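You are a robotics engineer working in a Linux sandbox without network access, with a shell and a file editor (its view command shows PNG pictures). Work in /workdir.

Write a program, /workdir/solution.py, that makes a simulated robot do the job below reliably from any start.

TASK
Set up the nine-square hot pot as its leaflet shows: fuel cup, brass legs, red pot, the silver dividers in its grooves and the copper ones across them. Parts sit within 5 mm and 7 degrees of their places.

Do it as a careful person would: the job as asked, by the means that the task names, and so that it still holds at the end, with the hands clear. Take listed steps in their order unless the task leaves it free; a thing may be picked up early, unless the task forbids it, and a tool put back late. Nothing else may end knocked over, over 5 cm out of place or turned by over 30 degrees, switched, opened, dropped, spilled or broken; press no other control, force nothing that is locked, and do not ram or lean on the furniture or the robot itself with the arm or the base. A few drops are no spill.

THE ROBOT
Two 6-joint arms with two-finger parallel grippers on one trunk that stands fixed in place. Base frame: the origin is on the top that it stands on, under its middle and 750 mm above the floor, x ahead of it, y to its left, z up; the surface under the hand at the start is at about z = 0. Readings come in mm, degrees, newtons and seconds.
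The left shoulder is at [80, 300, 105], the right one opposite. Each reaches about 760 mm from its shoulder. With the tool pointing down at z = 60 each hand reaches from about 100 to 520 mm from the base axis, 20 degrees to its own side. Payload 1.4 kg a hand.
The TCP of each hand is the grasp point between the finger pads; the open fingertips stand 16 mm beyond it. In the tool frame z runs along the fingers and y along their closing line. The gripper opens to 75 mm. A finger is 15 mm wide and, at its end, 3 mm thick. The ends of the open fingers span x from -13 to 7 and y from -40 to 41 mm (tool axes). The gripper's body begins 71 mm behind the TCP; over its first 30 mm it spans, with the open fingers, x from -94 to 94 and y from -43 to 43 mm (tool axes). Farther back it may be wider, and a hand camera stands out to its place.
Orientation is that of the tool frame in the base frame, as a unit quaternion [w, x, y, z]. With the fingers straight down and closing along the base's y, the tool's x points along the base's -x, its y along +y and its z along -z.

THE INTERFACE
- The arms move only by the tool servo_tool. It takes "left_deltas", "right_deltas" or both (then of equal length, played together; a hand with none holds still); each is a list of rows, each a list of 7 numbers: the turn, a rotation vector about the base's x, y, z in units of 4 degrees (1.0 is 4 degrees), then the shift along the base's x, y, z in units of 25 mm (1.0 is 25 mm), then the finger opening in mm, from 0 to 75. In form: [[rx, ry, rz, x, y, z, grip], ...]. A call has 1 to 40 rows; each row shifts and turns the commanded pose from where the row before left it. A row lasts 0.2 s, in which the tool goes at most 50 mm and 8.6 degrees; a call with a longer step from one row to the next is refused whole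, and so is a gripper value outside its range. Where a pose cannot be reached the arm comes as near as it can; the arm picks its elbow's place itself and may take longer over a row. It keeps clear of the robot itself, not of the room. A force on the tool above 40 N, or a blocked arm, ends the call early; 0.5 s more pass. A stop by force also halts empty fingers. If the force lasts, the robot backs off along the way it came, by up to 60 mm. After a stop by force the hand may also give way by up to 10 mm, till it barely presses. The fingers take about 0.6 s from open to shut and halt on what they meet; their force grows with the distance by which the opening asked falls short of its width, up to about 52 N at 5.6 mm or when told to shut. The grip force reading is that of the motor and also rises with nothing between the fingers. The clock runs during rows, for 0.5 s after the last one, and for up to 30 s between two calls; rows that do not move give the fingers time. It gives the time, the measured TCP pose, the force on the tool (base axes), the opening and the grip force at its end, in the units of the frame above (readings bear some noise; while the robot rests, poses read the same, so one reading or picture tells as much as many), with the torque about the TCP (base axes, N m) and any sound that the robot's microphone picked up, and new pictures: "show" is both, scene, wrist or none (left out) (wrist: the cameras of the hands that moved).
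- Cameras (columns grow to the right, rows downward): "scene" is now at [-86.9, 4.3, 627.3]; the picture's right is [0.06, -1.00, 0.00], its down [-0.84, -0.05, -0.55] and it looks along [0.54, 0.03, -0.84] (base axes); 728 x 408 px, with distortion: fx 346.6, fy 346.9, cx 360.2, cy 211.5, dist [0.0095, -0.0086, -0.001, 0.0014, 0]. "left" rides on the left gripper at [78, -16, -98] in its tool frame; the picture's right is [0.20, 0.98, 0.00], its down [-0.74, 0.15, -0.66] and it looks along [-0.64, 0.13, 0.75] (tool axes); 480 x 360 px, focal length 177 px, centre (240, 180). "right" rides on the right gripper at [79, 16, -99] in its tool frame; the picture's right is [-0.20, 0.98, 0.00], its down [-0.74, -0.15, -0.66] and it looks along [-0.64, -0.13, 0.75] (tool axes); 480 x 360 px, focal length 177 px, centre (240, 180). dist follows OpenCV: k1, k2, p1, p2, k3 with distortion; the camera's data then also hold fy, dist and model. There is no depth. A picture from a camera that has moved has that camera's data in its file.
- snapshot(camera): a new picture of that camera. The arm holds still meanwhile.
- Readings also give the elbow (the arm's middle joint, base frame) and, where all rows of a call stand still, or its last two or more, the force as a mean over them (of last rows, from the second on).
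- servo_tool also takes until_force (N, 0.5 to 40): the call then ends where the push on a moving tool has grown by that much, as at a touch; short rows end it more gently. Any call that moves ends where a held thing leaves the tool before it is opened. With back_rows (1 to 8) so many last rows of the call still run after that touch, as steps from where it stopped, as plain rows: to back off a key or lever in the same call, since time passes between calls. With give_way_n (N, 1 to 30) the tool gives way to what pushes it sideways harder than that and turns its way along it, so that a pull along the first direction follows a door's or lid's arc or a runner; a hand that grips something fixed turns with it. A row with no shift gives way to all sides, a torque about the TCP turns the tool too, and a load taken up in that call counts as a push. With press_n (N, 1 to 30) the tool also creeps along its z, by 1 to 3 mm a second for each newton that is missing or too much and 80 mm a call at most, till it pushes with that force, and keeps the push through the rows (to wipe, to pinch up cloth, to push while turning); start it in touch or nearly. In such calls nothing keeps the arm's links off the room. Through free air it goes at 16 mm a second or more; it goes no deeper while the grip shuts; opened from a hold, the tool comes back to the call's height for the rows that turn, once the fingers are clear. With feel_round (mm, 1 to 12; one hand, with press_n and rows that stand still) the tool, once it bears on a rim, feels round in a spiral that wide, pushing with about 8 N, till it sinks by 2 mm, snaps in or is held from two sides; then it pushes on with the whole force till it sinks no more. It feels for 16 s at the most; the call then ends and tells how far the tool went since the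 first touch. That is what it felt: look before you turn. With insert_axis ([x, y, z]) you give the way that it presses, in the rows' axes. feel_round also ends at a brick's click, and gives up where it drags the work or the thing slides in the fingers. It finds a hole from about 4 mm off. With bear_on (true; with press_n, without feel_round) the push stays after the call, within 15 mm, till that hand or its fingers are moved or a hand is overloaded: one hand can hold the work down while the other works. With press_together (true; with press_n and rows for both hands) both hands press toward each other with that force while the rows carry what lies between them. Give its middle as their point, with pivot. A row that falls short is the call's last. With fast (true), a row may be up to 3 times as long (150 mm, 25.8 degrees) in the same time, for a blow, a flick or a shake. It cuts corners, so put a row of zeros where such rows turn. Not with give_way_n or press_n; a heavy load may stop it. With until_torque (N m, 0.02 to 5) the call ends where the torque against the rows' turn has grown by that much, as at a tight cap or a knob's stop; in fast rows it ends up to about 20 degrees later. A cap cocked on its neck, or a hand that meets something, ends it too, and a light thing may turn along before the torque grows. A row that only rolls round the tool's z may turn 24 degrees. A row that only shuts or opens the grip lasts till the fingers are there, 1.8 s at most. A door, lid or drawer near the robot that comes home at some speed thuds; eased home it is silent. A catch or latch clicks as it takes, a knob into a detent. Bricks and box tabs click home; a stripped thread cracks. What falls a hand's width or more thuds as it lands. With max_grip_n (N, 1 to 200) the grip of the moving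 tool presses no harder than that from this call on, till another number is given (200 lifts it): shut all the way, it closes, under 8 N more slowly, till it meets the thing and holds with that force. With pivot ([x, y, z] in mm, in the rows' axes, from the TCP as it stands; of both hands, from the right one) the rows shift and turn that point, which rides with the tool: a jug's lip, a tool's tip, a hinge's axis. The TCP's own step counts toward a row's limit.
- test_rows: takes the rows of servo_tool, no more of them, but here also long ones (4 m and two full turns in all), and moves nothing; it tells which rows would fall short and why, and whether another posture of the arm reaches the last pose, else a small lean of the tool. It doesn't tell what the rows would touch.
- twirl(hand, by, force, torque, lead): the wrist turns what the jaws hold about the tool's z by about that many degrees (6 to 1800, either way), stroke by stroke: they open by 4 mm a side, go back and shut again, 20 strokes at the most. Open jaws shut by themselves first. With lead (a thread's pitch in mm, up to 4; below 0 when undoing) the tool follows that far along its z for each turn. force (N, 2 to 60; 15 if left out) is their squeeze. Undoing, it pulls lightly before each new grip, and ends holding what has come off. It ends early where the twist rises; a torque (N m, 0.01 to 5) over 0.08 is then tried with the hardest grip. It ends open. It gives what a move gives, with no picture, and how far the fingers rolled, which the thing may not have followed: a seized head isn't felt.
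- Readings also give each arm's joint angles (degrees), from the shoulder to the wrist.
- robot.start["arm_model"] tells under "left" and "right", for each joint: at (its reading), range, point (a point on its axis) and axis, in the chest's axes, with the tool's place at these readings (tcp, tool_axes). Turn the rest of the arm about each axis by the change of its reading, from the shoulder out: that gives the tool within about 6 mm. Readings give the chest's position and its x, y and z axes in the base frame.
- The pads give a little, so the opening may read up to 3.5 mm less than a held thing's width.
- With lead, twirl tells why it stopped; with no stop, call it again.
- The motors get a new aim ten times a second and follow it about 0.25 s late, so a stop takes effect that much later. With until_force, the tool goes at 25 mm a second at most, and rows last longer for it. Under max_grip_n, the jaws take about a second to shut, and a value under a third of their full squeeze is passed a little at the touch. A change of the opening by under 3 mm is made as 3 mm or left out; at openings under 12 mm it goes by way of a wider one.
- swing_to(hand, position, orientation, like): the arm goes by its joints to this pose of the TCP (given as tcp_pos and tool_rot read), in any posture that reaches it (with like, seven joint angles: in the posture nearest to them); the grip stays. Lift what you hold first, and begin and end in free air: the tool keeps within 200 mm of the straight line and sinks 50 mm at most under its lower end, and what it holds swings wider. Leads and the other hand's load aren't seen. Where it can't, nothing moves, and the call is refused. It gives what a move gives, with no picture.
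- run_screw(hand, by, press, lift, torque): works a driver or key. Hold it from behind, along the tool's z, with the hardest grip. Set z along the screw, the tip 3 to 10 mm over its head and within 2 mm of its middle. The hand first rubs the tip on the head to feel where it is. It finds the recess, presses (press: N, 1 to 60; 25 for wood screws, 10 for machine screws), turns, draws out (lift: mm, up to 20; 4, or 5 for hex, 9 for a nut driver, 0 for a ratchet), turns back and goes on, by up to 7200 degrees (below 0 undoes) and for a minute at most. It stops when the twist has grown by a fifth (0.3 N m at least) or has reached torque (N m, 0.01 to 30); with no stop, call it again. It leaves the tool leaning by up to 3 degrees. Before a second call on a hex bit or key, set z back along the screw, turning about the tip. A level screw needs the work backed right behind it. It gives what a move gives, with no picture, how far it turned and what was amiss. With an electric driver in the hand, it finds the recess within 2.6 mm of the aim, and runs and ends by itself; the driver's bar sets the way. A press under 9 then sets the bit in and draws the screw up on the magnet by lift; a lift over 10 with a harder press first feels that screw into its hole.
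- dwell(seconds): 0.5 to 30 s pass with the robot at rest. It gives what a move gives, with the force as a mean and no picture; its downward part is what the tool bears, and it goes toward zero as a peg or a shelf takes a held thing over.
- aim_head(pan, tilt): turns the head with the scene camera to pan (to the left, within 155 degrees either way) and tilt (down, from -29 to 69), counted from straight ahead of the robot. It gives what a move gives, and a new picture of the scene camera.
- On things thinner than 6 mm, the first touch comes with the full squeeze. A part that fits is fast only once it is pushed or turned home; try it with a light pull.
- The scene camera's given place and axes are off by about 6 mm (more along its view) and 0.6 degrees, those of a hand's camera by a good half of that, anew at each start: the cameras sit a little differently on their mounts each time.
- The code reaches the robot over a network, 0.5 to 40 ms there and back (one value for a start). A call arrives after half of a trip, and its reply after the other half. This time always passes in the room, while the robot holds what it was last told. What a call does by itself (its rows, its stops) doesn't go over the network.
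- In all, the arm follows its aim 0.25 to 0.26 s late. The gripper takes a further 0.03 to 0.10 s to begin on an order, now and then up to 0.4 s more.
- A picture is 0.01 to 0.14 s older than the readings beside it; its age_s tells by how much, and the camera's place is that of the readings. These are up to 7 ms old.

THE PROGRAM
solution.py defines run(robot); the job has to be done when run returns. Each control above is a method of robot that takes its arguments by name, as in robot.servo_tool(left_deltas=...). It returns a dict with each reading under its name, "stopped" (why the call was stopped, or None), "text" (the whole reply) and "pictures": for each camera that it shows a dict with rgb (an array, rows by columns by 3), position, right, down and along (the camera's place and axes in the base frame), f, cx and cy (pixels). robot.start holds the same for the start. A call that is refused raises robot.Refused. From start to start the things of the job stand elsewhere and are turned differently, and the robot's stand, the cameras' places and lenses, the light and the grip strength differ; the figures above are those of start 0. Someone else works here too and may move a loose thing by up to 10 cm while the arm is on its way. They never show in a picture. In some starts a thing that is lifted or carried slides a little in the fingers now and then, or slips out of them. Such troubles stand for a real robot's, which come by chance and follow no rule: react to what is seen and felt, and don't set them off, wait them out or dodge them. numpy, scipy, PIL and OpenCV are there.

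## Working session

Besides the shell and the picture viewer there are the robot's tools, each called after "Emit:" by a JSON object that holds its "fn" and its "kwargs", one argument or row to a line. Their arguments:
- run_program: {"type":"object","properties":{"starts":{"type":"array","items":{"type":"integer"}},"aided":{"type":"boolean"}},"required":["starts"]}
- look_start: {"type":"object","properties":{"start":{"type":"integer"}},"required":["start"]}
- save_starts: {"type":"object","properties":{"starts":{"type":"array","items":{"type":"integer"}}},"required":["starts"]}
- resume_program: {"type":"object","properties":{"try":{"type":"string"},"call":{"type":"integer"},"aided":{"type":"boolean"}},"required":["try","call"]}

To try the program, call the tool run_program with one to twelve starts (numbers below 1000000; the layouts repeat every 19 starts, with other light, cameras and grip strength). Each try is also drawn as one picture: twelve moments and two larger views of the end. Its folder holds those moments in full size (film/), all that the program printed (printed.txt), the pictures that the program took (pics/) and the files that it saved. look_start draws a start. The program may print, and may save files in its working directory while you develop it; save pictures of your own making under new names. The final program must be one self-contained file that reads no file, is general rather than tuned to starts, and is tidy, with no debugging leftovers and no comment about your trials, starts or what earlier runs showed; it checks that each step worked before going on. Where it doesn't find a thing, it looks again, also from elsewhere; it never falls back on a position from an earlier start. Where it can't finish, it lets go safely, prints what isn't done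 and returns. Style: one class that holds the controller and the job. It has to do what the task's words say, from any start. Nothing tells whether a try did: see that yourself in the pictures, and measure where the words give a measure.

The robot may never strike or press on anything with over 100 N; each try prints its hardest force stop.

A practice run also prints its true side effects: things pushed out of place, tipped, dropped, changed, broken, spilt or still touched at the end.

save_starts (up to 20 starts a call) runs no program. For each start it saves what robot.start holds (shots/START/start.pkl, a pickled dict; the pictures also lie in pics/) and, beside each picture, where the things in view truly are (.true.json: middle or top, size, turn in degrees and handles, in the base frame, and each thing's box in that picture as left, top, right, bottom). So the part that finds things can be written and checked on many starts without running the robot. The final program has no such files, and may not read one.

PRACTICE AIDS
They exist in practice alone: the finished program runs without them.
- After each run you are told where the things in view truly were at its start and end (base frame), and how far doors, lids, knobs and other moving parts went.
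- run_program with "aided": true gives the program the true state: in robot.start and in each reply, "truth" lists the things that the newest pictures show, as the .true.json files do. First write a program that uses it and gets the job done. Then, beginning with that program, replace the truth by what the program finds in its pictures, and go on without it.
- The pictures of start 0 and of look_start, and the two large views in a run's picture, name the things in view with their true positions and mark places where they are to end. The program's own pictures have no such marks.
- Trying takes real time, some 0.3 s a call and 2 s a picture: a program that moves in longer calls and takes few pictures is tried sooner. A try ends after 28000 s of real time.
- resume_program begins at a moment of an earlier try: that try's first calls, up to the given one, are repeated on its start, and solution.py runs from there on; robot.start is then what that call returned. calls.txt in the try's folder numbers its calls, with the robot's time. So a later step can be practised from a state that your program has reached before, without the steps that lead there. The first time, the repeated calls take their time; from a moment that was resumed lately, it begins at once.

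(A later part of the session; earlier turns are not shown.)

```bash
cd /workdir; ls; ls src dev runs; wc src/*.py; cat src/p1.py
```

```text
dev
pics
runs
shots
solution.py
src
start0
dev:
a.png
b.png
base.py
cal17.py
e2.py
e3.py
ed.py
fake.py
kin0.py
lay.py
models.py
mont.py
plateposes.pkl
rackfit.pkl
s1.py
s2.py
show.py
sim.py
simall.sh
t1.py
t10.py
t11.py
t12.py
t13.py
t2.py
t3.py
t4.py
t5.py
t6.py
t7.py
t8.py
t9.py
tab.py
vis.py

runs:
002_start1
003_start0
004_start17
005_start17

src:
p1.py
p2.py
p3.py
  468  3210 21854 src/p1.py
  307  1677 15797 src/p2.py
  359  2068 18107 src/p3.py
 1134  6955 55758 total
"""Sets up the nine-square hot pot: fuel cup, brass legs, red pot, silver and copper dividers.

The arms' readings are too rough for the fits of this job, so every thing, camera and arm is a
frame in one Kalman filter, which is fed by fitting edge models of the things to the pictures.
Each part is planned, picked, measured in the hand, lined up over its seat, lowered by feel and
checked. Lengths are in mm and angles in degrees; a twist is a shift and a rotation vector (rad).
"""
import itertools
import math
from types import SimpleNamespace as Record

import cv2
import numpy as np
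from scipy.ndimage import gaussian_filter1d
from scipy.spatial import ConvexHull


# ---------------------------------------------------------------------------------- rigid motion

def pose(x=0.0, y=0.0, z=0.0, yaw=0.0, pitch=0.0, roll=0.0):
    a, b, c = math.radians(yaw), math.radians(pitch), math.radians(roll)
    ca, sa, cb, sb, cc, sc = (f(v) for v in (a, b, c) for f in (math.cos, math.sin))
    return np.array([[ca * cb, ca * sb * sc - sa * cc, ca * sb * cc + sa * sc, x],
                     [sa * cb, sa * sb * sc + ca * cc, sa * sb * cc - ca * sc, y],
                     [-sb, cb * sc, cb * cc, z], [0, 0, 0, 1]])


def from_axes(position, axes):
    T = pose(*position)
    u, _, v = np.linalg.svd(np.transpose(axes))
    T[:3, :3] = u @ v
    return T


def from_twist(twist):
    T = np.eye(4)
    T[:3, :3] = cv2.Rodrigues(np.array(twist[3:], float))[0]
    T[:3, 3] = twist[:3]
    return T


def invert(T):
    result = np.eye(4)
    result[:3, :3] = T[:3, :3].T
    result[:3, 3] = -T[:3, 3] @ T[:3, :3]
    return result


def difference(A, B):
    """The shift and the turn, in the parent's axes, that take pose A to pose B."""
    turn = cv2.Rodrigues(B[:3, :3] @ A[:3, :3].T)[0].ravel()
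    return np.concatenate([B[:3, 3] - A[:3, 3], turn])


def displaced(T, twist):
    """The pose shifted, and turned about its own origin, in the parent's axes."""
    result = from_twist(twist)
    result[:3, :3] = result[:3, :3] @ T[:3, :3]
    result[:3, 3] += T[:3, 3]
    return result


def size(twist):
    """The length of a twist in mm and its angle in degrees."""
    return np.linalg.norm(twist[:3]), math.degrees(np.linalg.norm(twist[3:]))


def adjoint(T):
    result = np.zeros((6, 6))
    result[:3, :3] = result[3:, 3:] = T[:3, :3]
    result[:3, 3:] = np.cross(T[:3, 3], T[:3, :3].T).T
    return result


def apply(T, points):
    return points @ T[:3, :3].T + T[:3, 3]


def raised(T, height):
    return pose(z=height) @ T


def spread(x, y, z, roll, pitch, yaw):
    """Standard deviations of a frame's twist, from mm and degrees."""
    return np.array([x, y, z, *np.radians([roll, pitch, yaw])])


# ------------------------------------------------------------------------------------- the robot

SIDE = {'left': 1, 'right': -1}
OTHER = {'left': 'right', 'right': 'left'}
LOW = np.array([-148, -88, 26, -88, 2, -118.0])
HIGH = np.array([173, 118, 175, 88, 178, 118.0])
PARKED = np.array([-40, 0, 92, 78, 90, 0.0])
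UPPER_ARM, FOREARM, FOREARM_BEND = 264.0, math.hypot(245, 60), math.degrees(math.atan2(60, 245))
DOWN = pose(pitch=180)
WRIST_TO_TOOL = DOWN @ pose(44, 0, 166.3)
MAST = np.array([[0, 0, 15, 60]] + [[-0.15 * z, 0, z, 32] for z in range(60, 600, 35)])


def links(hand, q):
    """Shoulder, elbow and wrist points, and the tool's pose, at the joint angles q."""
    s = SIDE[hand]
    shoulder = pose(60, 300 * s, 105, yaw=-s * q[0]) @ pose(20, pitch=q[1])
    elbow = shoulder @ pose(z=UPPER_ARM, pitch=q[2] - 90)
    wrist = elbow @ pose(245, 0, 60, pitch=q[3] - 90)
    tool = wrist @ pose(z=-74, roll=s * (q[4] - 90)) @ pose(yaw=s * q[5]) @ WRIST_TO_TOOL
    return shoulder[:3, 3], elbow[:3, 3], wrist[:3, 3], tool


def forward(hand, q):
    return links(hand, q)[3]


def joints(hand, T):
    """The joint angles for a tool pose; out of reach, the arm is stretched towards it."""
    s = SIDE[hand]
    W = pose(-60, -300 * s, -105) @ T @ invert(WRIST_TO_TOOL)
    azimuth = math.degrees(math.atan2(W[1, 3], W[0, 3]))
    W = pose(yaw=-azimuth) @ W
    pitch = math.atan2(W[0, 2], W[2, 2])
    lean = -math.asin(max(-1.0, min(1.0, W[1, 2])))
    roll = math.atan2(W[1, 0], W[1, 1])
    u, v = W[0, 3] - 20 + 74 * math.sin(pitch), W[2, 3] + 74 * math.cos(pitch)
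    cosine = (u * u + v * v - UPPER_ARM ** 2 - FOREARM ** 2) / (2 * UPPER_ARM * FOREARM)
    bend = math.acos(max(-1.0, min(1.0, cosine)))
    sag = math.atan2(FOREARM * math.sin(bend), UPPER_ARM + FOREARM * math.cos(bend))
    q1, q2 = math.degrees(math.atan2(u, v) - sag), math.degrees(bend) + FOREARM_BEND
    return np.array([-s * azimuth, q1, q2, math.degrees(pitch) + 180 - q1 - q2,
                     90 + s * math.degrees(lean), s * math.degrees(roll)])


def room(q):
    """Degrees left to the nearest joint limit."""
    return min((q - LOW).min(), (HIGH - q).min())


def camera_mount(hand):
    s = SIDE[hand]
    return from_axes([79, -16.4 * s, -99.55],
                     [[.2028 * s, .9792, 0], [-.7382, .1528 * s, -.657], [-.6433, .1333 * s, .7538]])


def hand_balls(hand, opening):
    """Balls (x, y, z, radius) in the tool frame that cover fingers, body and camera."""
    finger = [(4, 12, 3), (-4, 12, 3), (3, 3, 4), (-11, 2, 4), (2, -9, 5), (-21, -9, 5),
              (-1, -22, 8), (-32, -21, 6), (-3, -38, 11), (-44, -35, 7), (-6, -56, 14),
              (-34, -54, 14), (-60, -51, 9), (-76, -63, 10)]
    balls = [(x, s * (opening / 2 + r), z, r) for x, z, r in finger for s in (1, -1)]
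    balls += [(x, y, -92, 25) for x in (-76, -44, -12) for y in (-26, 0, 26)]
    balls += [(x, -14 * SIDE[hand], z, r) for x, z, r in ((22, -108, 18), (52, -112, 18), (87, -108, 27))]
    balls += [(-44, 0, -128, 40), (-44, 0, -166, 42)]
    return np.array(balls, float)


# ---------------------------------------------------------------------------------------- shapes

def circle(radius, z, sides):
    angle = np.linspace(0, 2 * np.pi, sides + 1)
    radius *= 1 + (np.pi / sides) ** 2 / 3
    return np.c_[radius * np.cos(angle), radius * np.sin(angle), np.full(sides + 1, z)]


def rectangle(x0, x1, y0, y1, z):
    return np.array([[x0, y0, z], [x1, y0, z], [x1, y1, z], [x0, y1, z], [x0, y0, z]], float)


def lattice(xs, ys):
    return np.array([(x, y, 0) for x in xs for y in ys], float)


def sectors(loops):
    """The convex pieces of a ring whose cross-section runs through the given loops."""
    return [np.concatenate([loop[i:i + 2] for loop in loops]) for i in range(len(loops[0]) - 1)]


def pieces(lines, length=9.0):
    """Polylines cut into short straight pieces, as an array of end-point pairs."""
    result = []
    for line in lines:
        for a, b in zip(np.array(line, float), np.array(line[1:], float)):
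            stops = np.linspace(a, b, max(1, round(np.linalg.norm(b - a) / length)) + 1)
            result += zip(stops, stops[1:])
    return np.array(result).reshape(-1, 2, 3)


def shape(lines, solids, **skin):
    """A model: edge pieces and coloured points to be seen, and convex solids that hide and obstruct."""
    hulls = [ConvexHull(points).equations for points in solids]
    hulls = [hull[np.unique(hull.round(2), axis=0, return_index=True)[1]] for hull in hulls]
    faces = max(map(len, hulls))
    corners = np.concatenate(solids)
    centre = (corners.min(0) + corners.max(0)) / 2
    return Record(edges=pieces(lines), planes=np.array([np.resize(hull, (faces, 4)) for hull in hulls]),
                  skin=skin, centre=centre, radius=np.linalg.norm(corners - centre, axis=1).max())


def flat_shape(outline, polygons, thickness, colour):
    def faces(points):
        return [np.array([(x, s * thickness / 2, z) for x, z in points]) for s in (1, -1)]

    front, back = faces(outline + outline[:1])
    inside = [spot for spot in itertools.product(range(-84, 85, 12), range(4, 92, 11))
              if cv2.pointPolygonTest(np.array(outline, 'f4'), spot, True) > 2.5]
    return shape([front, back, *zip(front[1:], back[1:])], [np.concatenate(faces(p)) for p in polygons],
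                 **({colour: np.concatenate(faces(inside))} if colour else {}))


def plate_shape():
    disc = [circle(103, z, 64) for z in (12, 0)]
    ring = [(34.4, 12), (34.4, 21), (31.4, 21), (28.9, 18), (28.9, 12)]
    lines = disc + [circle(r, z, 24) for r, z in ring]
    solids = [np.r_[circle(103, 0, 16), circle(103, 12, 16)] * [.99, .99, 1]]
    solids += sectors([circle(r, z, 12) for r, z in ring])
    socket = [(51, 96.2, 9, 12), (51, 96.2, 9, 27), (54.2, 93.2, 5.8, 27), (56.1, 91.1, 3.8, 24),
              (56.1, 91.1, 3.8, 12)]
    for yaw in (45, 135, 225, 315):
        loops = [apply(pose(yaw=yaw), rectangle(a, b, -w, w, z)) for a, b, w, z in socket]
        lines += loops[:4] + list(zip(loops[0][1:], loops[1][1:]))
        solids += sectors(loops)
    return shape(lines, solids, dark=np.r_[circle(45, 12, 12), circle(98, 12, 20)])


def cup_shape():
    wall = [(28, 0), (28, 38), (25.8, 38), (25.8, 34.8)]
    solids = sectors([circle(r, z, 12) for r, z in wall[:3] + [(25.8, 0)]])
    solids.append(np.r_[circle(25.8, 0, 12), circle(25.8, 34.8, 12)])
    return shape([circle(r, z, 24) for r, z in wall], solids, blue=np.r_[circle(9, 35, 6), circle(20, 35, 12)])


def pot_shape():
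    wall = [(100.6, 5), (100.6, 64), (96.4, 64), (94.5, 6)]
    lines = [circle(r, z, 64) for r, z in wall]
    solids = sectors([circle(r, z, 32) for r, z in wall[:3] + [(96.4, 5)]])
    solids.append(np.r_[circle(96, 0, 16), circle(96, 6, 16)])
    for end in (1, -1):
        handle = np.array([[97, 26.3, 58], [131.2, 20.5, 58], [131.2, -20.5, 58], [97, -26.3, 58]])
        handle = np.r_[handle, handle - [0, 0, 9]] * [end, 1, 1]
        lines += [handle[:4], handle[4:]]
        solids.append(handle)
        for side, (out, lip, inner) in itertools.product((1, -1), ((26.6, 28.7, 30.9), (39, 36.9, 34.7))):
            front = np.array([[79.5, out, 6], [79.5, out, 48], [79.5, lip, 48], [79.5, inner, 44.8],
                              [79.5, inner, 6]])
            back = np.c_[np.sqrt(96.4 ** 2 - front[:, 1] ** 2), front[:, 1:]]
            front, back = front * [end, side, 1], back * [end, side, 1]
            lines += [front[:2], front[3:], back[:2]] + [[front[i], back[i]] for i in (0, 1, 3)]
            solids.append(np.r_[front, back])
    return shape(lines, solids, red=np.r_[circle(101, 20, 24), circle(101, 42, 24)],
                 dark=lattice((-125, -110, 110, 125), (-15, 0, 15)) + [0, 0, 58])


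def leg_shape():
    o = [(-17, 0), (17, 0), (17, 19), (39, 64), (39, 92), (35, 92), (28.3, 82), (28.3, 76), (-31.5, 76),
         (-17, 18)]
    polygons = [o[:3] + o[9:], o[2:4] + [(39, 76)] + o[8:], [(39, 75), *o[4:7], (28.3, 75)]]
    return flat_shape(o, polygons, 7, 'brass')


def divider_shape(slots_up):
    o = [(-88, 0), (88, 0), (88, 47.5), (85.5, 52)]
    for x in (GRID, -GRID):
        o += [(x + 5, 52), (x + 2.1, 46.5), (x + 2.1, 26), (x - 2.1, 26), (x - 2.1, 46.5), (x - 5, 52)]
    o += [(-85.5, 52), (-88, 47.5)]
    polygons = [o[:2] + [(88, 26), (-88, 26)]]
    polygons += [teeth + [(teeth[0][0], 25), (teeth[-1][0], 25)] for teeth in (o[2:6], o[8:12], o[14:])]
    outline, *polygons = [[(x, z if slots_up else 52 - z) for x, z in p] for p in [o] + polygons]
    return flat_shape(outline, polygons, 3, None if slots_up else 'red')


def rack_shape():
    lines = [rectangle(-95, 95, -114.5, 114.5, z) for z in (0, 8)]
    solids = [np.concatenate(lines)]
    slots = [(-94, 2.1), (-59, 2.1), (-24, 2.1), (11, 2.1), (51.5, 4), (94.5, 4)]
    sides = [-112] + [y + s * w for y, w in slots for s in (-1, 1)] + [112]
    for a, b in zip(sides[::2], sides[1::2]):
        top = rectangle(-93, 93, a + 1.9 * (a > -112), b - 1.9 * (b < 112), 22)
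        waist = rectangle(-93, 93, a, b, 19)
        lines += [top] + [edge for edge in (waist[:2], waist[2:4]) if abs(edge[0, 1]) < 112]
        solids.append(np.r_[top, waist, rectangle(-93, 93, a, b, 8)])
    tops = lattice(range(-88, 89, 22), (-107, -85, -68, -50, -33, -15, 2, 20, 40, 62, 84, 107))
    return shape(lines, solids, blue=tops + [0, 0, 22])


def gripper_shape(hand, opening):
    """The fingers' edges as the hand's own camera sees them, and what hides its view."""
    tip_in, tip_out, knee = (7.16, -.6, 12.09), (7.05, 2.85, 13.23), (7.52, 7.31, -13.48)
    bulge, root, heel = (6.79, 23.81, -50.96), (7.22, 3.63, -57.01), (-4.96, -.47, 11.57)
    ends = {-SIDE[hand]: [(7.14, 25.84, -62.86), (8.47, 4.43, -63.52)], SIDE[hand]: [(6.39, 23.87, -71.49)]}
    wedge = [tip_in, tip_out, knee, bulge, heel, (-5, 3, 12), (7, 0, -72), (7, 27, -72), (-88, 0, -72),
             (-88, 27, -72)]
    lines, solids = [], [np.r_[rectangle(-88, 9, -50, 50, -105), rectangle(-88, 9, -50, 50, -63)]]
    for s, end in ends.items():
        inner = [root, tip_in] + [heel, (-49.7, 2.17, -37.4)] * (opening > 30)
        outer, inner, solid = [(np.array(points) + [0, opening / 2, 0]) * [1, s, 1]
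                               for points in ([tip_out, knee, bulge] + end, inner, wedge)]
        lines += [outer, inner]
        solids.append(solid)
    return shape(lines, solids)


# ---------------------------------------------------------------------------------- the hot pot

def grasp(x, y, z, yaw, tilt):
    """A tool pose on a part, fingers down; with a tilt above zero the camera dips."""
    return pose(x, y, z, yaw=yaw, pitch=-tilt) @ pose(-4) @ DOWN


def flat_grasps(places):
    return [(grasp(x, 0, z, yaw, tilt), cost + ((tilt - 18) / 12) ** 2)
            for x, z, cost in places for yaw in (0, 180) for tilt in range(-15, 61, 5)]


GRID = 32.9
DIVIDER = dict(
    base='pot', width=3, opening=20, squeeze=200, sunk=14, top=52, hover=65, turns=(0, 180),
    slide=spread(3, .15, 3, .3, 3, .3), play=spread(1, .4, .3, .7, .3, .3))
KINDS = {
    'cup': Record(
        shape=cup_shape(), base='plate', seats=[pose(z=12)], turns=range(0, 360, 20),
        grasps=[(grasp(0, 0, 30, yaw, tilt), ((tilt - 15) / 12) ** 2)
                for yaw in range(0, 360, 20) for tilt in (5, 15, 25, 35)],
        width=56, opening=75, squeeze=25, sunk=0, top=38, hover=18, entry=9,
        slide=spread(2, .5, 3, 1, 3, .1), play=spread(.6, .6, .2, .2, .2, .1)),
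    'leg': Record(
        shape=leg_shape(), base='plate', turns=(0,),
        seats=[pose(yaw=yaw) @ pose(73.5, 0, 12) for yaw in (45, 135, 225, 315)],
        grasps=flat_grasps([(0, 58, 0), (0, 46, 1)]),
        width=7, opening=26, squeeze=200, sunk=14, top=78, hover=24, entry=15,
        slide=spread(3, .15, 3, .3, 3, .3), play=spread(.4, .3, .2, 1.2, .7, .5)),
    'pot': Record(
        shape=pot_shape(), base='plate', seats=[pose(z=88)], turns=(0, 90, 180, 270),
        grasps=[(pose(yaw=around) @ grasp(0, 98.5, 45, yaw, tilt), ((tilt - 18) / 12) ** 2)
                for around in range(0, 360, 10) if abs((around + 90) % 180 - 90) <= 50
                for yaw in (0, 180) for tilt in range(0, 41, 10)],
        width=4.2, opening=28, squeeze=200, sunk=0, top=64, hover=26, entry=16,
        slide=spread(4, .7, 3, 1.5, 3, 3), play=spread(.7, .7, .3, .2, .2, 1)),
    'silver': Record(
        shape=divider_shape(True), seats=[pose(0, y, 6) for y in (GRID, -GRID)], entry=42,
        grasps=flat_grasps([(x, z, abs(x) / 15 + (36 - z) / 10)
                            for x in (0, 14, -14, 52, -52) for z in (36, 32)]), **DIVIDER),
    'copper': Record(
        shape=divider_shape(False), seats=[pose(x, 0, 6, yaw=90) for x in (GRID, -GRID)], entry=58,
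        grasps=flat_grasps([(x, z, abs(x) / 15 + (36 - z) / 10) for x in (0, 8, -8) for z in (36, 32)]),
        **DIVIDER),
}
SHAPES = {'plate': plate_shape(), 'rack': rack_shape(), **{k: spec.shape for k, spec in KINDS.items()}}
RACKED = {'silver 1': (0, -94), 'silver 2': (0, -59), 'copper 1': (0, -24), 'copper 2': (0, 11),
          'leg 1': (-50, 51.5), 'leg 2': (42, 51.5), 'leg 3': (-50, 94.5), 'leg 4': (42, 94.5)}

# For the things on the table: a circle of edge (radius, height), a disc of colour (colour, radius,
# height), and the turn after which the thing looks the same again.
LOOKS = {'plate': Record(rim=(103, 12), disc=('dark', 95, 12), period=90),
         'pot': Record(rim=(98.5, 64), disc=None, period=180),
         'cup': Record(rim=(26, 37), disc=('blue', 22, 35), period=1),
         'rack': Record(rim=None, disc=('blue', 105, 25), period=360)}


def kind_of(name):
    return name.split()[0]


# -------------------------------------------------------------------------------------- pictures

def project(view, points):
    """Pixels of points that are given in the camera's frame."""
    depth = np.maximum(points[..., 2], 1)
    x, y = points[..., 0] / depth, points[..., 1] / depth
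    k1, k2, p1, p2 = view.distortion
    r = np.minimum(x * x + y * y, 3)
    k = 1 + k1 * r + k2 * r * r
    bent = np.stack([x * k + 2 * p1 * x * y + p2 * (r + 2 * x * x),
                     y * k + 2 * p2 * x * y + p1 * (r + 2 * y * y)], -1)
    return bent * view.focal + view.centre


def hidden(points, eye, model, margin):
    """Which points the model's solids, grown by the margin, hide from the eye (all in its frame)."""
    rays = eye - points
    along = np.clip(((model.centre - points) * rays).sum(1) / (rays * rays).sum(1), 0, 1)
    result = np.linalg.norm(points + along[:, None] * rays - model.centre, axis=1) < model.radius + 3
    normals, offsets = model.planes[..., :3], model.planes[..., 3] - margin
    a = np.tensordot(points[result], normals, (1, 2)) + offsets
    b = normals @ eye + offsets
    cut = a / np.where(np.abs(a - b) < 1e-9, 1e-9, a - b)
    enter = np.where(a > 0, np.where(b > 0, 2, cut), 0).max(2)
    leave = np.where((b > 0) & (a <= 0), cut, 1).min(2)
    result[result] = (enter < leave).any(1)
    return result


def scan(view, T, edges, reach):
    """Samples the picture across edge pieces of a thing at pose T in the camera's frame.

    Gives the offsets sampled (px), each piece's contrast at them, its weight, and how far it
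    moves across itself for a twist of the thing.
    """
    ends = project(view, apply(T, edges))
    along = ends[:, 1] - ends[:, 0]
    length = np.linalg.norm(along, axis=1) + 1e-9
    normal = along[:, ::-1] * [-1, 1] / length[:, None]
    offsets = np.arange(-reach - 1, reach + 1.01, 0.5)
    grid = (ends.mean(1)[:, None, None] + along[:, None, None] * np.linspace(-.4, .4, 7)[:, None, None]
            + normal[:, None, None] * offsets[:, None])
    samples = cv2.remap(view.image, grid.astype('f4').reshape(len(edges), -1, 2), None, cv2.INTER_CUBIC,
                        borderMode=cv2.BORDER_REPLICATE).reshape(len(edges), 7, -1, 3).mean(1)
    contrast = np.linalg.norm(samples[:, 2:] - samples[:, :-2], axis=2)
    middle = edges.mean(1)
    seen = apply(T, middle)
    moved = project(view, seen[:, None] + 0.01 * T[:3, :3].T) - project(view, seen)[:, None]
    slope = (moved * normal[:, None]).sum(2) / 0.01
    return offsets[1:-1], contrast, np.minimum(length / 8, 1), np.c_[slope, np.cross(middle, slope)]


def nearest_edges(offsets, contrast, floor, width):
    """For each piece, the offset of the likeliest peak of contrast and how far to trust it."""
    a, b, c = contrast[:, :-2], contrast[:, 1:-1], contrast[:, 2:]
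    peak = (b > a) & (b >= c) & (b > floor)
    place = np.where(peak, offsets[1:-1] + 0.25 * (a - c) / np.minimum(a - 2 * b + c, -1e-6), 0)
    trust = peak * b / (b + 2 * floor) * np.exp(-0.5 * (place / width) ** 2)
    best = np.arange(len(trust)), trust.argmax(1)
    return place[best], trust[best]


def edge_maps(view):
    """For eight directions, how clearly an edge of that direction runs near each pixel."""
    image = cv2.GaussianBlur(view.image, (0, 0), 0.8)
    gx, gy = (cv2.Sobel(image, cv2.CV_32F, *order) / 8 for order in ((1, 0), (0, 1)))
    strength = np.sqrt((gx * gx + gy * gy).sum(2))
    across = np.arctan2(2 * (gx * gy).sum(2), (gx * gx - gy * gy).sum(2)) / 2
    maps = np.array([strength / (strength + view.floor) * np.sin(across - k * np.pi / 8) ** 8
                     for k in range(8)], 'f4')
    maps = np.array([cv2.GaussianBlur(m, (0, 0), 1.2) for m in maps])
    return maps - maps.mean(0)


def colour_maps(rgb):
    """How much each pixel looks blue, brass, red (or copper) and dark."""
    r, g, b = cv2.GaussianBlur(rgb.astype('f4') + 6, (0, 0), 0.8).transpose(2, 0, 1)
    redder, greener = np.log(r / g), np.log(g / b)
    maps = {'blue': (-redder - greener - 0.05) / 0.3, 'red': (redder - 0.35) / 0.2,
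            'brass': (greener - np.abs(redder - 0.2) - 0.4) / 0.25,
            'dark': (0.85 - np.maximum(r, b) / np.median(r)) / 0.3}
    return {colour: np.clip(values, 0, 1) for colour, values in maps.items()}


def sample(image, pixels, *index):
    """The image's values at the pixels, and zero outside of it."""
    x, y = np.rint(pixels[..., 0]).astype(int), np.rint(pixels[..., 1]).astype(int)
    inside = (x >= 0) & (y >= 0) & (x < image.shape[-1]) & (y < image.shape[-2])
    return image[(*index, y * inside, x * inside)] * inside


def edge_score(view, maps, camera, edges, places):
    """How well edge pieces match the picture when shifted to each of the places."""
    ends = project(view, apply(invert(camera), edges + places[:, None, None]))
    along = ends[:, :, 1] - ends[:, :, 0]
    direction = np.rint(np.arctan2(along[..., 1], along[..., 0]) * 8 / np.pi).astype(int) % 8
    return sample(maps, ends.mean(2), direction).mean(1)


def colour_score(view, camera, skin, places):
    """How well coloured points match the picture when shifted to each of the places."""
    back = invert(camera)
    scores = [sample(view.colours[colour], project(view, apply(back, points + places[:, None]))).mean(1)
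              for colour, points in skin.items() if len(points)]
    return np.mean(scores, 0) if scores else np.zeros(len(places))
```

```bash
cd /workdir; cat src/p2.py
```

```text
# --------------------------------------------------------------------------------------- the job

STANDING = spread(40, 40, .15, .05, .05, 6)
ARM_PLAY = spread(.6, .6, .5, .12, .12, .15)
IMAGE_JITTER = spread(.1, .1, .1, .03, .03, .03)
NUDGED = spread(8, 8, 0, 0, 0, 4)
GOOD_FIT = 0.6
CLUTTER = 65
HEAD_TILT = 58


class HotPot:
    """The controller (estimation, planning, motion) and the job. Trouble raises RuntimeError."""

    def __init__(self, robot):
        self.robot = robot
        self.reading = robot.start
        self.goal = {hand: self.read_pose(hand) for hand in SIDE}
        self.opening = {hand: min(75.0, self.reading[f'{hand}_gripper_width']) for hand in SIDE}
        self.held = dict.fromkeys(SIDE)
        self.seated = {}
        self.bounds = None
        self.random = np.random.default_rng(0)
        self.frames = {}
        self.state, self.covariance = np.zeros(0), np.zeros((0, 0))
        for hand in SIDE:
            self.attach(f'{hand} base', None, pose(60, 300 * SIDE[hand]), spread(4, 4, 3, .4, .4, .1))
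            self.attach(f'{hand} joints', f'{hand} base', None, np.radians([1.2, 1.2, 1.2, 2.2, 1.5, 2.5]))
            self.attach(f'{hand} sag', f'{hand} joints', pose(), np.zeros(6))
            self.attach(hand, f'{hand} sag', pose(), ARM_PLAY)
            self.attach(f'{hand} camera', hand, camera_mount(hand), spread(3, 2.2, 3, .25, .25, .25))
        self.attach('scene camera', None, pose(), np.zeros(6))

    # ---- frames and their uncertainty

    def attach(self, name, parent, rest, sigma):
        """Sets a frame anew, at the given pose in its parent and with the given uncertainty."""
        if name in self.frames:
            slot = self.frames[name].slot
        else:
            slot = slice(len(self.state), len(self.state) + 6)
            self.state, self.covariance = np.pad(self.state, (0, 6)), np.pad(self.covariance, (0, 6))
        self.frames[name] = Record(parent=parent, rest=rest, slot=slot)
        self.state[slot] = self.covariance[slot] = self.covariance[:, slot] = 0
        self.loosen(name, sigma)

    def loosen(self, name, sigma):
        slot = self.frames[name].slot
        self.covariance[slot, slot] += np.diag(np.square(sigma))

    def local(self, name):
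        """A frame's pose in its parent."""
        frame = self.frames[name]
        if frame.rest is not None:
            return frame.rest @ from_twist(self.state[frame.slot])
        hand = kind_of(name)
        q = self.read_joints(hand) + np.degrees(self.state[frame.slot])
        return invert(self.frames[frame.parent].rest) @ forward(hand, q)

    def where(self, name):
        return pose() if name is None else self.where(self.frames[name].parent) @ self.local(name)

    def sensitivity(self, name):
        """The frame's twist in the base frame for each change of the state."""
        if name is None:
            return np.zeros((6, len(self.state)))
        frame = self.frames[name]
        result = self.sensitivity(frame.parent)
        result[:, frame.slot] = adjoint(self.where(name))
        if frame.rest is None:
            hand = kind_of(name)
            q = self.read_joints(hand) + np.degrees(self.state[frame.slot])
            back = invert(forward(hand, q))
            nudged = [difference(pose(), back @ forward(hand, q + step)) for step in np.eye(6) * 0.05]
            result[:, frame.slot] = result[:, frame.slot] @ np.transpose(nudged) / math.radians(0.05)
        return result

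    def things(self):
        return [name for name in self.frames if kind_of(name) in SHAPES]

    def read_pose(self, hand):
        w, *axis = self.reading[f'{hand}_tool_rot']
        sine = np.linalg.norm(axis) + 1e-12
        return from_twist([*self.reading[f'{hand}_tcp_pos'], *np.multiply(axis, 2 * math.atan2(sine, w) / sine)])

    def read_joints(self, hand):
        return joints(hand, self.read_pose(hand))

    def read_push(self, hand):
        """The upward force on the tool."""
        return self.reading.get(f'{hand}_mean force', self.reading[f'{hand}_ft_force'])[2]

    def read_width(self, hand):
        return self.reading[f'{hand}_gripper_width']

    def arm_errors(self, hand):
        """What is known of an arm's errors: at its base, in its joints and at its tool."""
        base = self.local(f'{hand} base') @ invert(self.frames[f'{hand} base'].rest)
        offsets = np.degrees(self.state[self.frames[f'{hand} joints'].slot])
        return base, offsets, self.local(f'{hand} sag') @ self.local(hand)

    def motors(self, hand, T):
        """The joint readings at which the tool is truly at T."""
        base, offsets, tip = self.arm_errors(hand)
        return joints(hand, invert(base) @ T @ invert(tip)) - offsets

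    def tool_at(self, hand, q):
        base, offsets, tip = self.arm_errors(hand)
        return base @ forward(hand, q + offsets) @ tip

    # ---- seeing

    def make_view(self, camera, picture):
        image = np.sqrt(picture['rgb'].astype('f4') + 6)
        smooth = cv2.blur(image, (1, 3))
        grain = np.median(np.linalg.norm(smooth[:, 1:] - smooth[:, :-1], axis=2))
        return Record(camera=camera, rgb=picture['rgb'], image=image, floor=max(0.15, 1.5 * grain),
                      colours=colour_maps(picture['rgb']),
                      focal=np.array([picture['f'], picture.get('fy', picture['f'])]),
                      centre=np.array([picture['cx'], picture['cy']]) - 0.5,
                      distortion=picture.get('dist', np.zeros(4))[:4])

    def snapshot(self, camera):
        return self.make_view(camera, self.robot.snapshot(camera=camera)['pictures'][camera])

    def aim_head(self, pan, tilt):
        self.reading = self.robot.aim_head(pan=pan, tilt=tilt)
        picture = self.reading['pictures']['scene']
        axes = [picture[key] for key in ('right', 'down', 'along')]
        self.attach('scene camera', None, from_axes(picture['position'], axes), spread(4, 4, 7, .5, .5, .5))
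        return self.make_view('scene', picture)

    def features(self, name):
        """A thing's edge pieces and coloured points; the rack's include those of the parts in it."""
        model = SHAPES[kind_of(name)]
        edges, skin = model.edges, dict(model.skin)
        for part in self.things():
            if name == 'rack' == self.frames[part].parent:
                model, T = SHAPES[kind_of(part)], self.local(part)
                edges = np.r_[edges, apply(T, model.edges)]
                for colour, points in model.skin.items():
                    skin[colour] = np.r_[skin.get(colour, points[:0]), apply(T, points)]
        return edges, skin

    def unhidden(self, view, points, hiders):
        """Which points the camera sees past the hiders and the arms, and at which pixels."""
        camera = self.where(f'{view.camera} camera')
        eye, seen = camera[:3, 3], apply(invert(camera), points)
        pixels = project(view, seen)
        clear = (seen[:, 2] > 20) & (pixels > 3).all(1) & (pixels < np.array(view.rgb.shape[1::-1]) - 4).all(1)
        hiders = [(SHAPES[kind_of(name)], self.where(name), -0.3) for name in hiders]
        for hand in SIDE:
            if hand == view.camera:
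                hiders.append((gripper_shape(hand, self.read_width(hand)), self.where(hand), 0.5))
                continue
            balls = self.arm_balls(hand, self.read_joints(hand), hand_balls(hand, self.read_width(hand)))
            rays = points - eye
            along = np.clip(rays @ (balls[:, :3] - eye).T / (rays * rays).sum(1)[:, None], 0, 1)
            miss = np.linalg.norm(eye + along[..., None] * rays[:, None] - balls[:, :3], axis=2)
            clear &= (miss > balls[:, 3]).all(1)
        for model, place, margin in hiders:
            back = invert(place)
            clear[clear] = ~hidden(apply(back, points[clear]), apply(back, eye), model, margin)
        return clear, pixels

    def visible(self, view, name, hiders):
        """Those of a thing's features that the camera should see."""
        T, (edges, skin) = self.where(name), self.features(name)
        points = np.tensordot([[.8, .2], [.2, .8]], edges, (1, 1)).reshape(-1, 3)
        clear, pixels = self.unhidden(view, apply(T, points), hiders)
        first, second = pixels.reshape(2, -1, 2)
        edges = edges[clear.reshape(2, -1).all(0) & (np.linalg.norm(first - second, axis=1) > 1)]
        return edges, {colour: points[self.unhidden(view, apply(T, points), hiders)[0]]
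                       for colour, points in skin.items()}

    def fit(self, view, name, reach=14, edges=None):
        """Updates the filter by fitting a thing's edges to a picture; tells how well they match."""
        camera = f'{view.camera} camera'
        self.attach('lens', camera, pose(), IMAGE_JITTER)
        start, chosen = self.state.copy(), edges
        for stage, width in enumerate((reach, min(reach, 4), 1.5, 1.8, 1.2, 0.9, 0.7, 0.7)):
            place = self.where(name)
            if edges is None and stage in (0, 2, 4):
                chosen = self.visible(view, name, self.things())[0]
            if len(chosen) < 6:
                self.state = start
                return Record(share=0.0, amount=0.0, surprise=0.0)
            T = invert(self.where('lens')) @ place
            J = adjoint(invert(place)) @ (self.sensitivity(name) - self.sensitivity('lens'))
            prior = J @ self.covariance @ J.T
            inverse, mean = np.linalg.inv(prior), J @ (start - self.state)
            if stage < 3:
                twist = self.feel_about(view, T, chosen, mean, prior, width)
            else:
                offsets, contrast, weight, slope = scan(view, T, chosen, 4)
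                miss, trust = nearest_edges(offsets, contrast, view.floor, width)
                gain = trust * weight
                gain /= 0.25 * max(1.0, gain.sum() / 25)
                information = slope.T @ (slope * gain[:, None])
                twist = np.linalg.solve(information + inverse, slope.T @ (gain * miss) + inverse @ mean)
            update = self.covariance @ J.T @ inverse
            self.state = start + update @ (twist - mean)
        self.covariance = self.covariance - update @ (prior - np.linalg.inv(information + inverse)) @ update.T
        self.covariance = (self.covariance + self.covariance.T) / 2
        matched = (trust > 0) & (np.abs(miss) < 0.8)
        return Record(share=np.average(matched, weights=weight), amount=weight.sum(),
                      surprise=math.sqrt((twist - mean) @ inverse @ (twist - mean)))

    def feel_about(self, view, T, edges, mean, prior, width):
        """Searches the likely twists, to some px either way, for the one that matches best."""
        offsets, contrast, weight, slope = scan(view, T, edges, round(2.5 * width) + 2)
        root = np.linalg.cholesky(prior)
        slope = slope @ root
        moves = slope.T @ slope / len(slope)
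        if np.trace(moves) < (width / 3) ** 2:
            return np.zeros(6)
        response = contrast / (contrast + 3 * view.floor) * weight[:, None]
        blur = max(1.2, width / 3)
        response = gaussian_filter1d(response, blur) - 0.6 * gaussian_filter1d(response, 4 * blur)
        centre, cloud = np.zeros(6), np.linalg.inv(np.eye(6) / 2 + moves / width ** 2)
        mean = np.linalg.solve(root, mean)
        for _ in range(7):
            tries = self.random.multivariate_normal(centre, cloud, 1200)
            column = np.clip(np.rint((tries @ slope.T - offsets[0]) * 2).astype(int), 0, len(offsets) - 1)
            score = response[np.arange(len(slope)), column].sum(1) * min(1, 60 / weight.sum())
            best = tries[np.argsort(0.08 * np.square(tries - mean).sum(1) - score)[:50]]
            centre, cloud = best.mean(0), 1.5 * np.cov(best.T)
        return root @ centre

    def memory(self):
        return self.state.copy(), self.covariance.copy(), dict(self.frames)

    def recall(self, memory):
        self.state, self.covariance, self.frames = memory[0].copy(), memory[1].copy(), dict(memory[2])

    def see(self, view, name, sigma=None, reach=14):
        """Measures a thing in a picture, and keeps the result only if it is a good match."""
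        before = self.memory()
        if sigma is not None:
            self.loosen(name, sigma)
        result = self.fit(view, name, reach)
        if result.share >= GOOD_FIT and result.surprise < 5:
            return True
        self.recall(before)
        return False

    def search(self, view, name):
        """Looks for a thing that stands anywhere on the table."""
        looks, camera, maps = LOOKS[name], self.where(f'{view.camera} camera'), edge_maps(view)
        places = lattice(range(110, 580, 4), range(-520, 521, 4))
        score = np.zeros(len(places))
        if looks.rim:
            rim = pieces([circle(*looks.rim, 32)], 30)
            score += 3 * np.concatenate([edge_score(view, maps, camera, rim, chunk)
                                         for chunk in np.array_split(places, 8)])
        if looks.disc:
            colour, radius, height = looks.disc
            for scale, factor in ((0.4, 0.4), (0.8, 0.6), (1.6, -0.6)):
                score += factor * colour_score(view, camera, {colour: circle(scale * radius, height, 12)}, places)
        before, guesses = self.memory(), []
        for _ in range(3 if looks.rim else 1):
            centre = places[score.argmax()]
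            score[np.linalg.norm(places - centre, axis=1) < 40] = -9
            guess = pose(*centre), range(0, looks.period, 3)
            if not looks.rim:
                rough = self.best_pose(view, maps, name, pose(*centre), range(0, 360, 6), range(-90, 91, 9), 0)
                guess = rough[1], range(-9, 10, 2)
            guesses.append(self.best_pose(view, maps, name, *guess, range(-8, 9, 2), 3))
        self.attach(name, None, max(guesses, key=lambda guess: guess[0])[1], STANDING)
        if self.see(view, name, reach=2):
            return True
        self.recall(before)
        return False

    def best_pose(self, view, maps, name, T, yaws, steps, edge_weight):
        """Of the poses turned and shifted from T, the one that matches a picture best, with its score."""
        camera = self.where(f'{view.camera} camera')
        places = T[:3, 3] + lattice(steps, steps)
        family = [other for other in self.things() if self.frames[other].parent == name] + [name]
        best = -9, T
        for count, yaw in enumerate(yaws):
            turned = pose(yaw=yaw) @ pose(*-T[:3, 3]) @ T
            if count % 4 == 0:
                self.attach(name, None, pose(*T[:3, 3]) @ turned, STANDING)
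                edges, skin = self.visible(view, name, family)
            score = colour_score(view, camera, {c: apply(turned, points) for c, points in skin.items()}, places)
            if edge_weight and len(edges):
                score += edge_weight * edge_score(view, maps, camera, apply(turned, edges), places)
            if score.max() > best[0]:
                best = score.max(), pose(*places[score.argmax()]) @ turned
        return best

    def stock_rack(self):
        self.attach('rack', None, pose(z=-1000), STANDING)
        for name, (x, y) in RACKED.items():
            self.attach(name, 'rack', pose(x, y, 8), spread(1.5, .3, .1, 1, .1, .2))

    # ---- planning

    def arm_balls(self, hand, q, carried):
        """Balls (x, y, z, radius) over an arm at the joint readings q, the carried ones first."""
        base, offsets, tip = self.arm_errors(hand)
        shoulder, elbow, wrist, tool = links(hand, q + offsets)
        arm = np.r_[np.linspace(shoulder, elbow, 6)[1:], np.linspace(elbow, wrist, 6)[1:]]
        centres = apply(base, np.r_[apply(tool @ tip, carried[:, :3]), arm])
        return np.c_[centres, np.r_[carried[:, 3], [45] * 4, 58, [42] * 5]]
```

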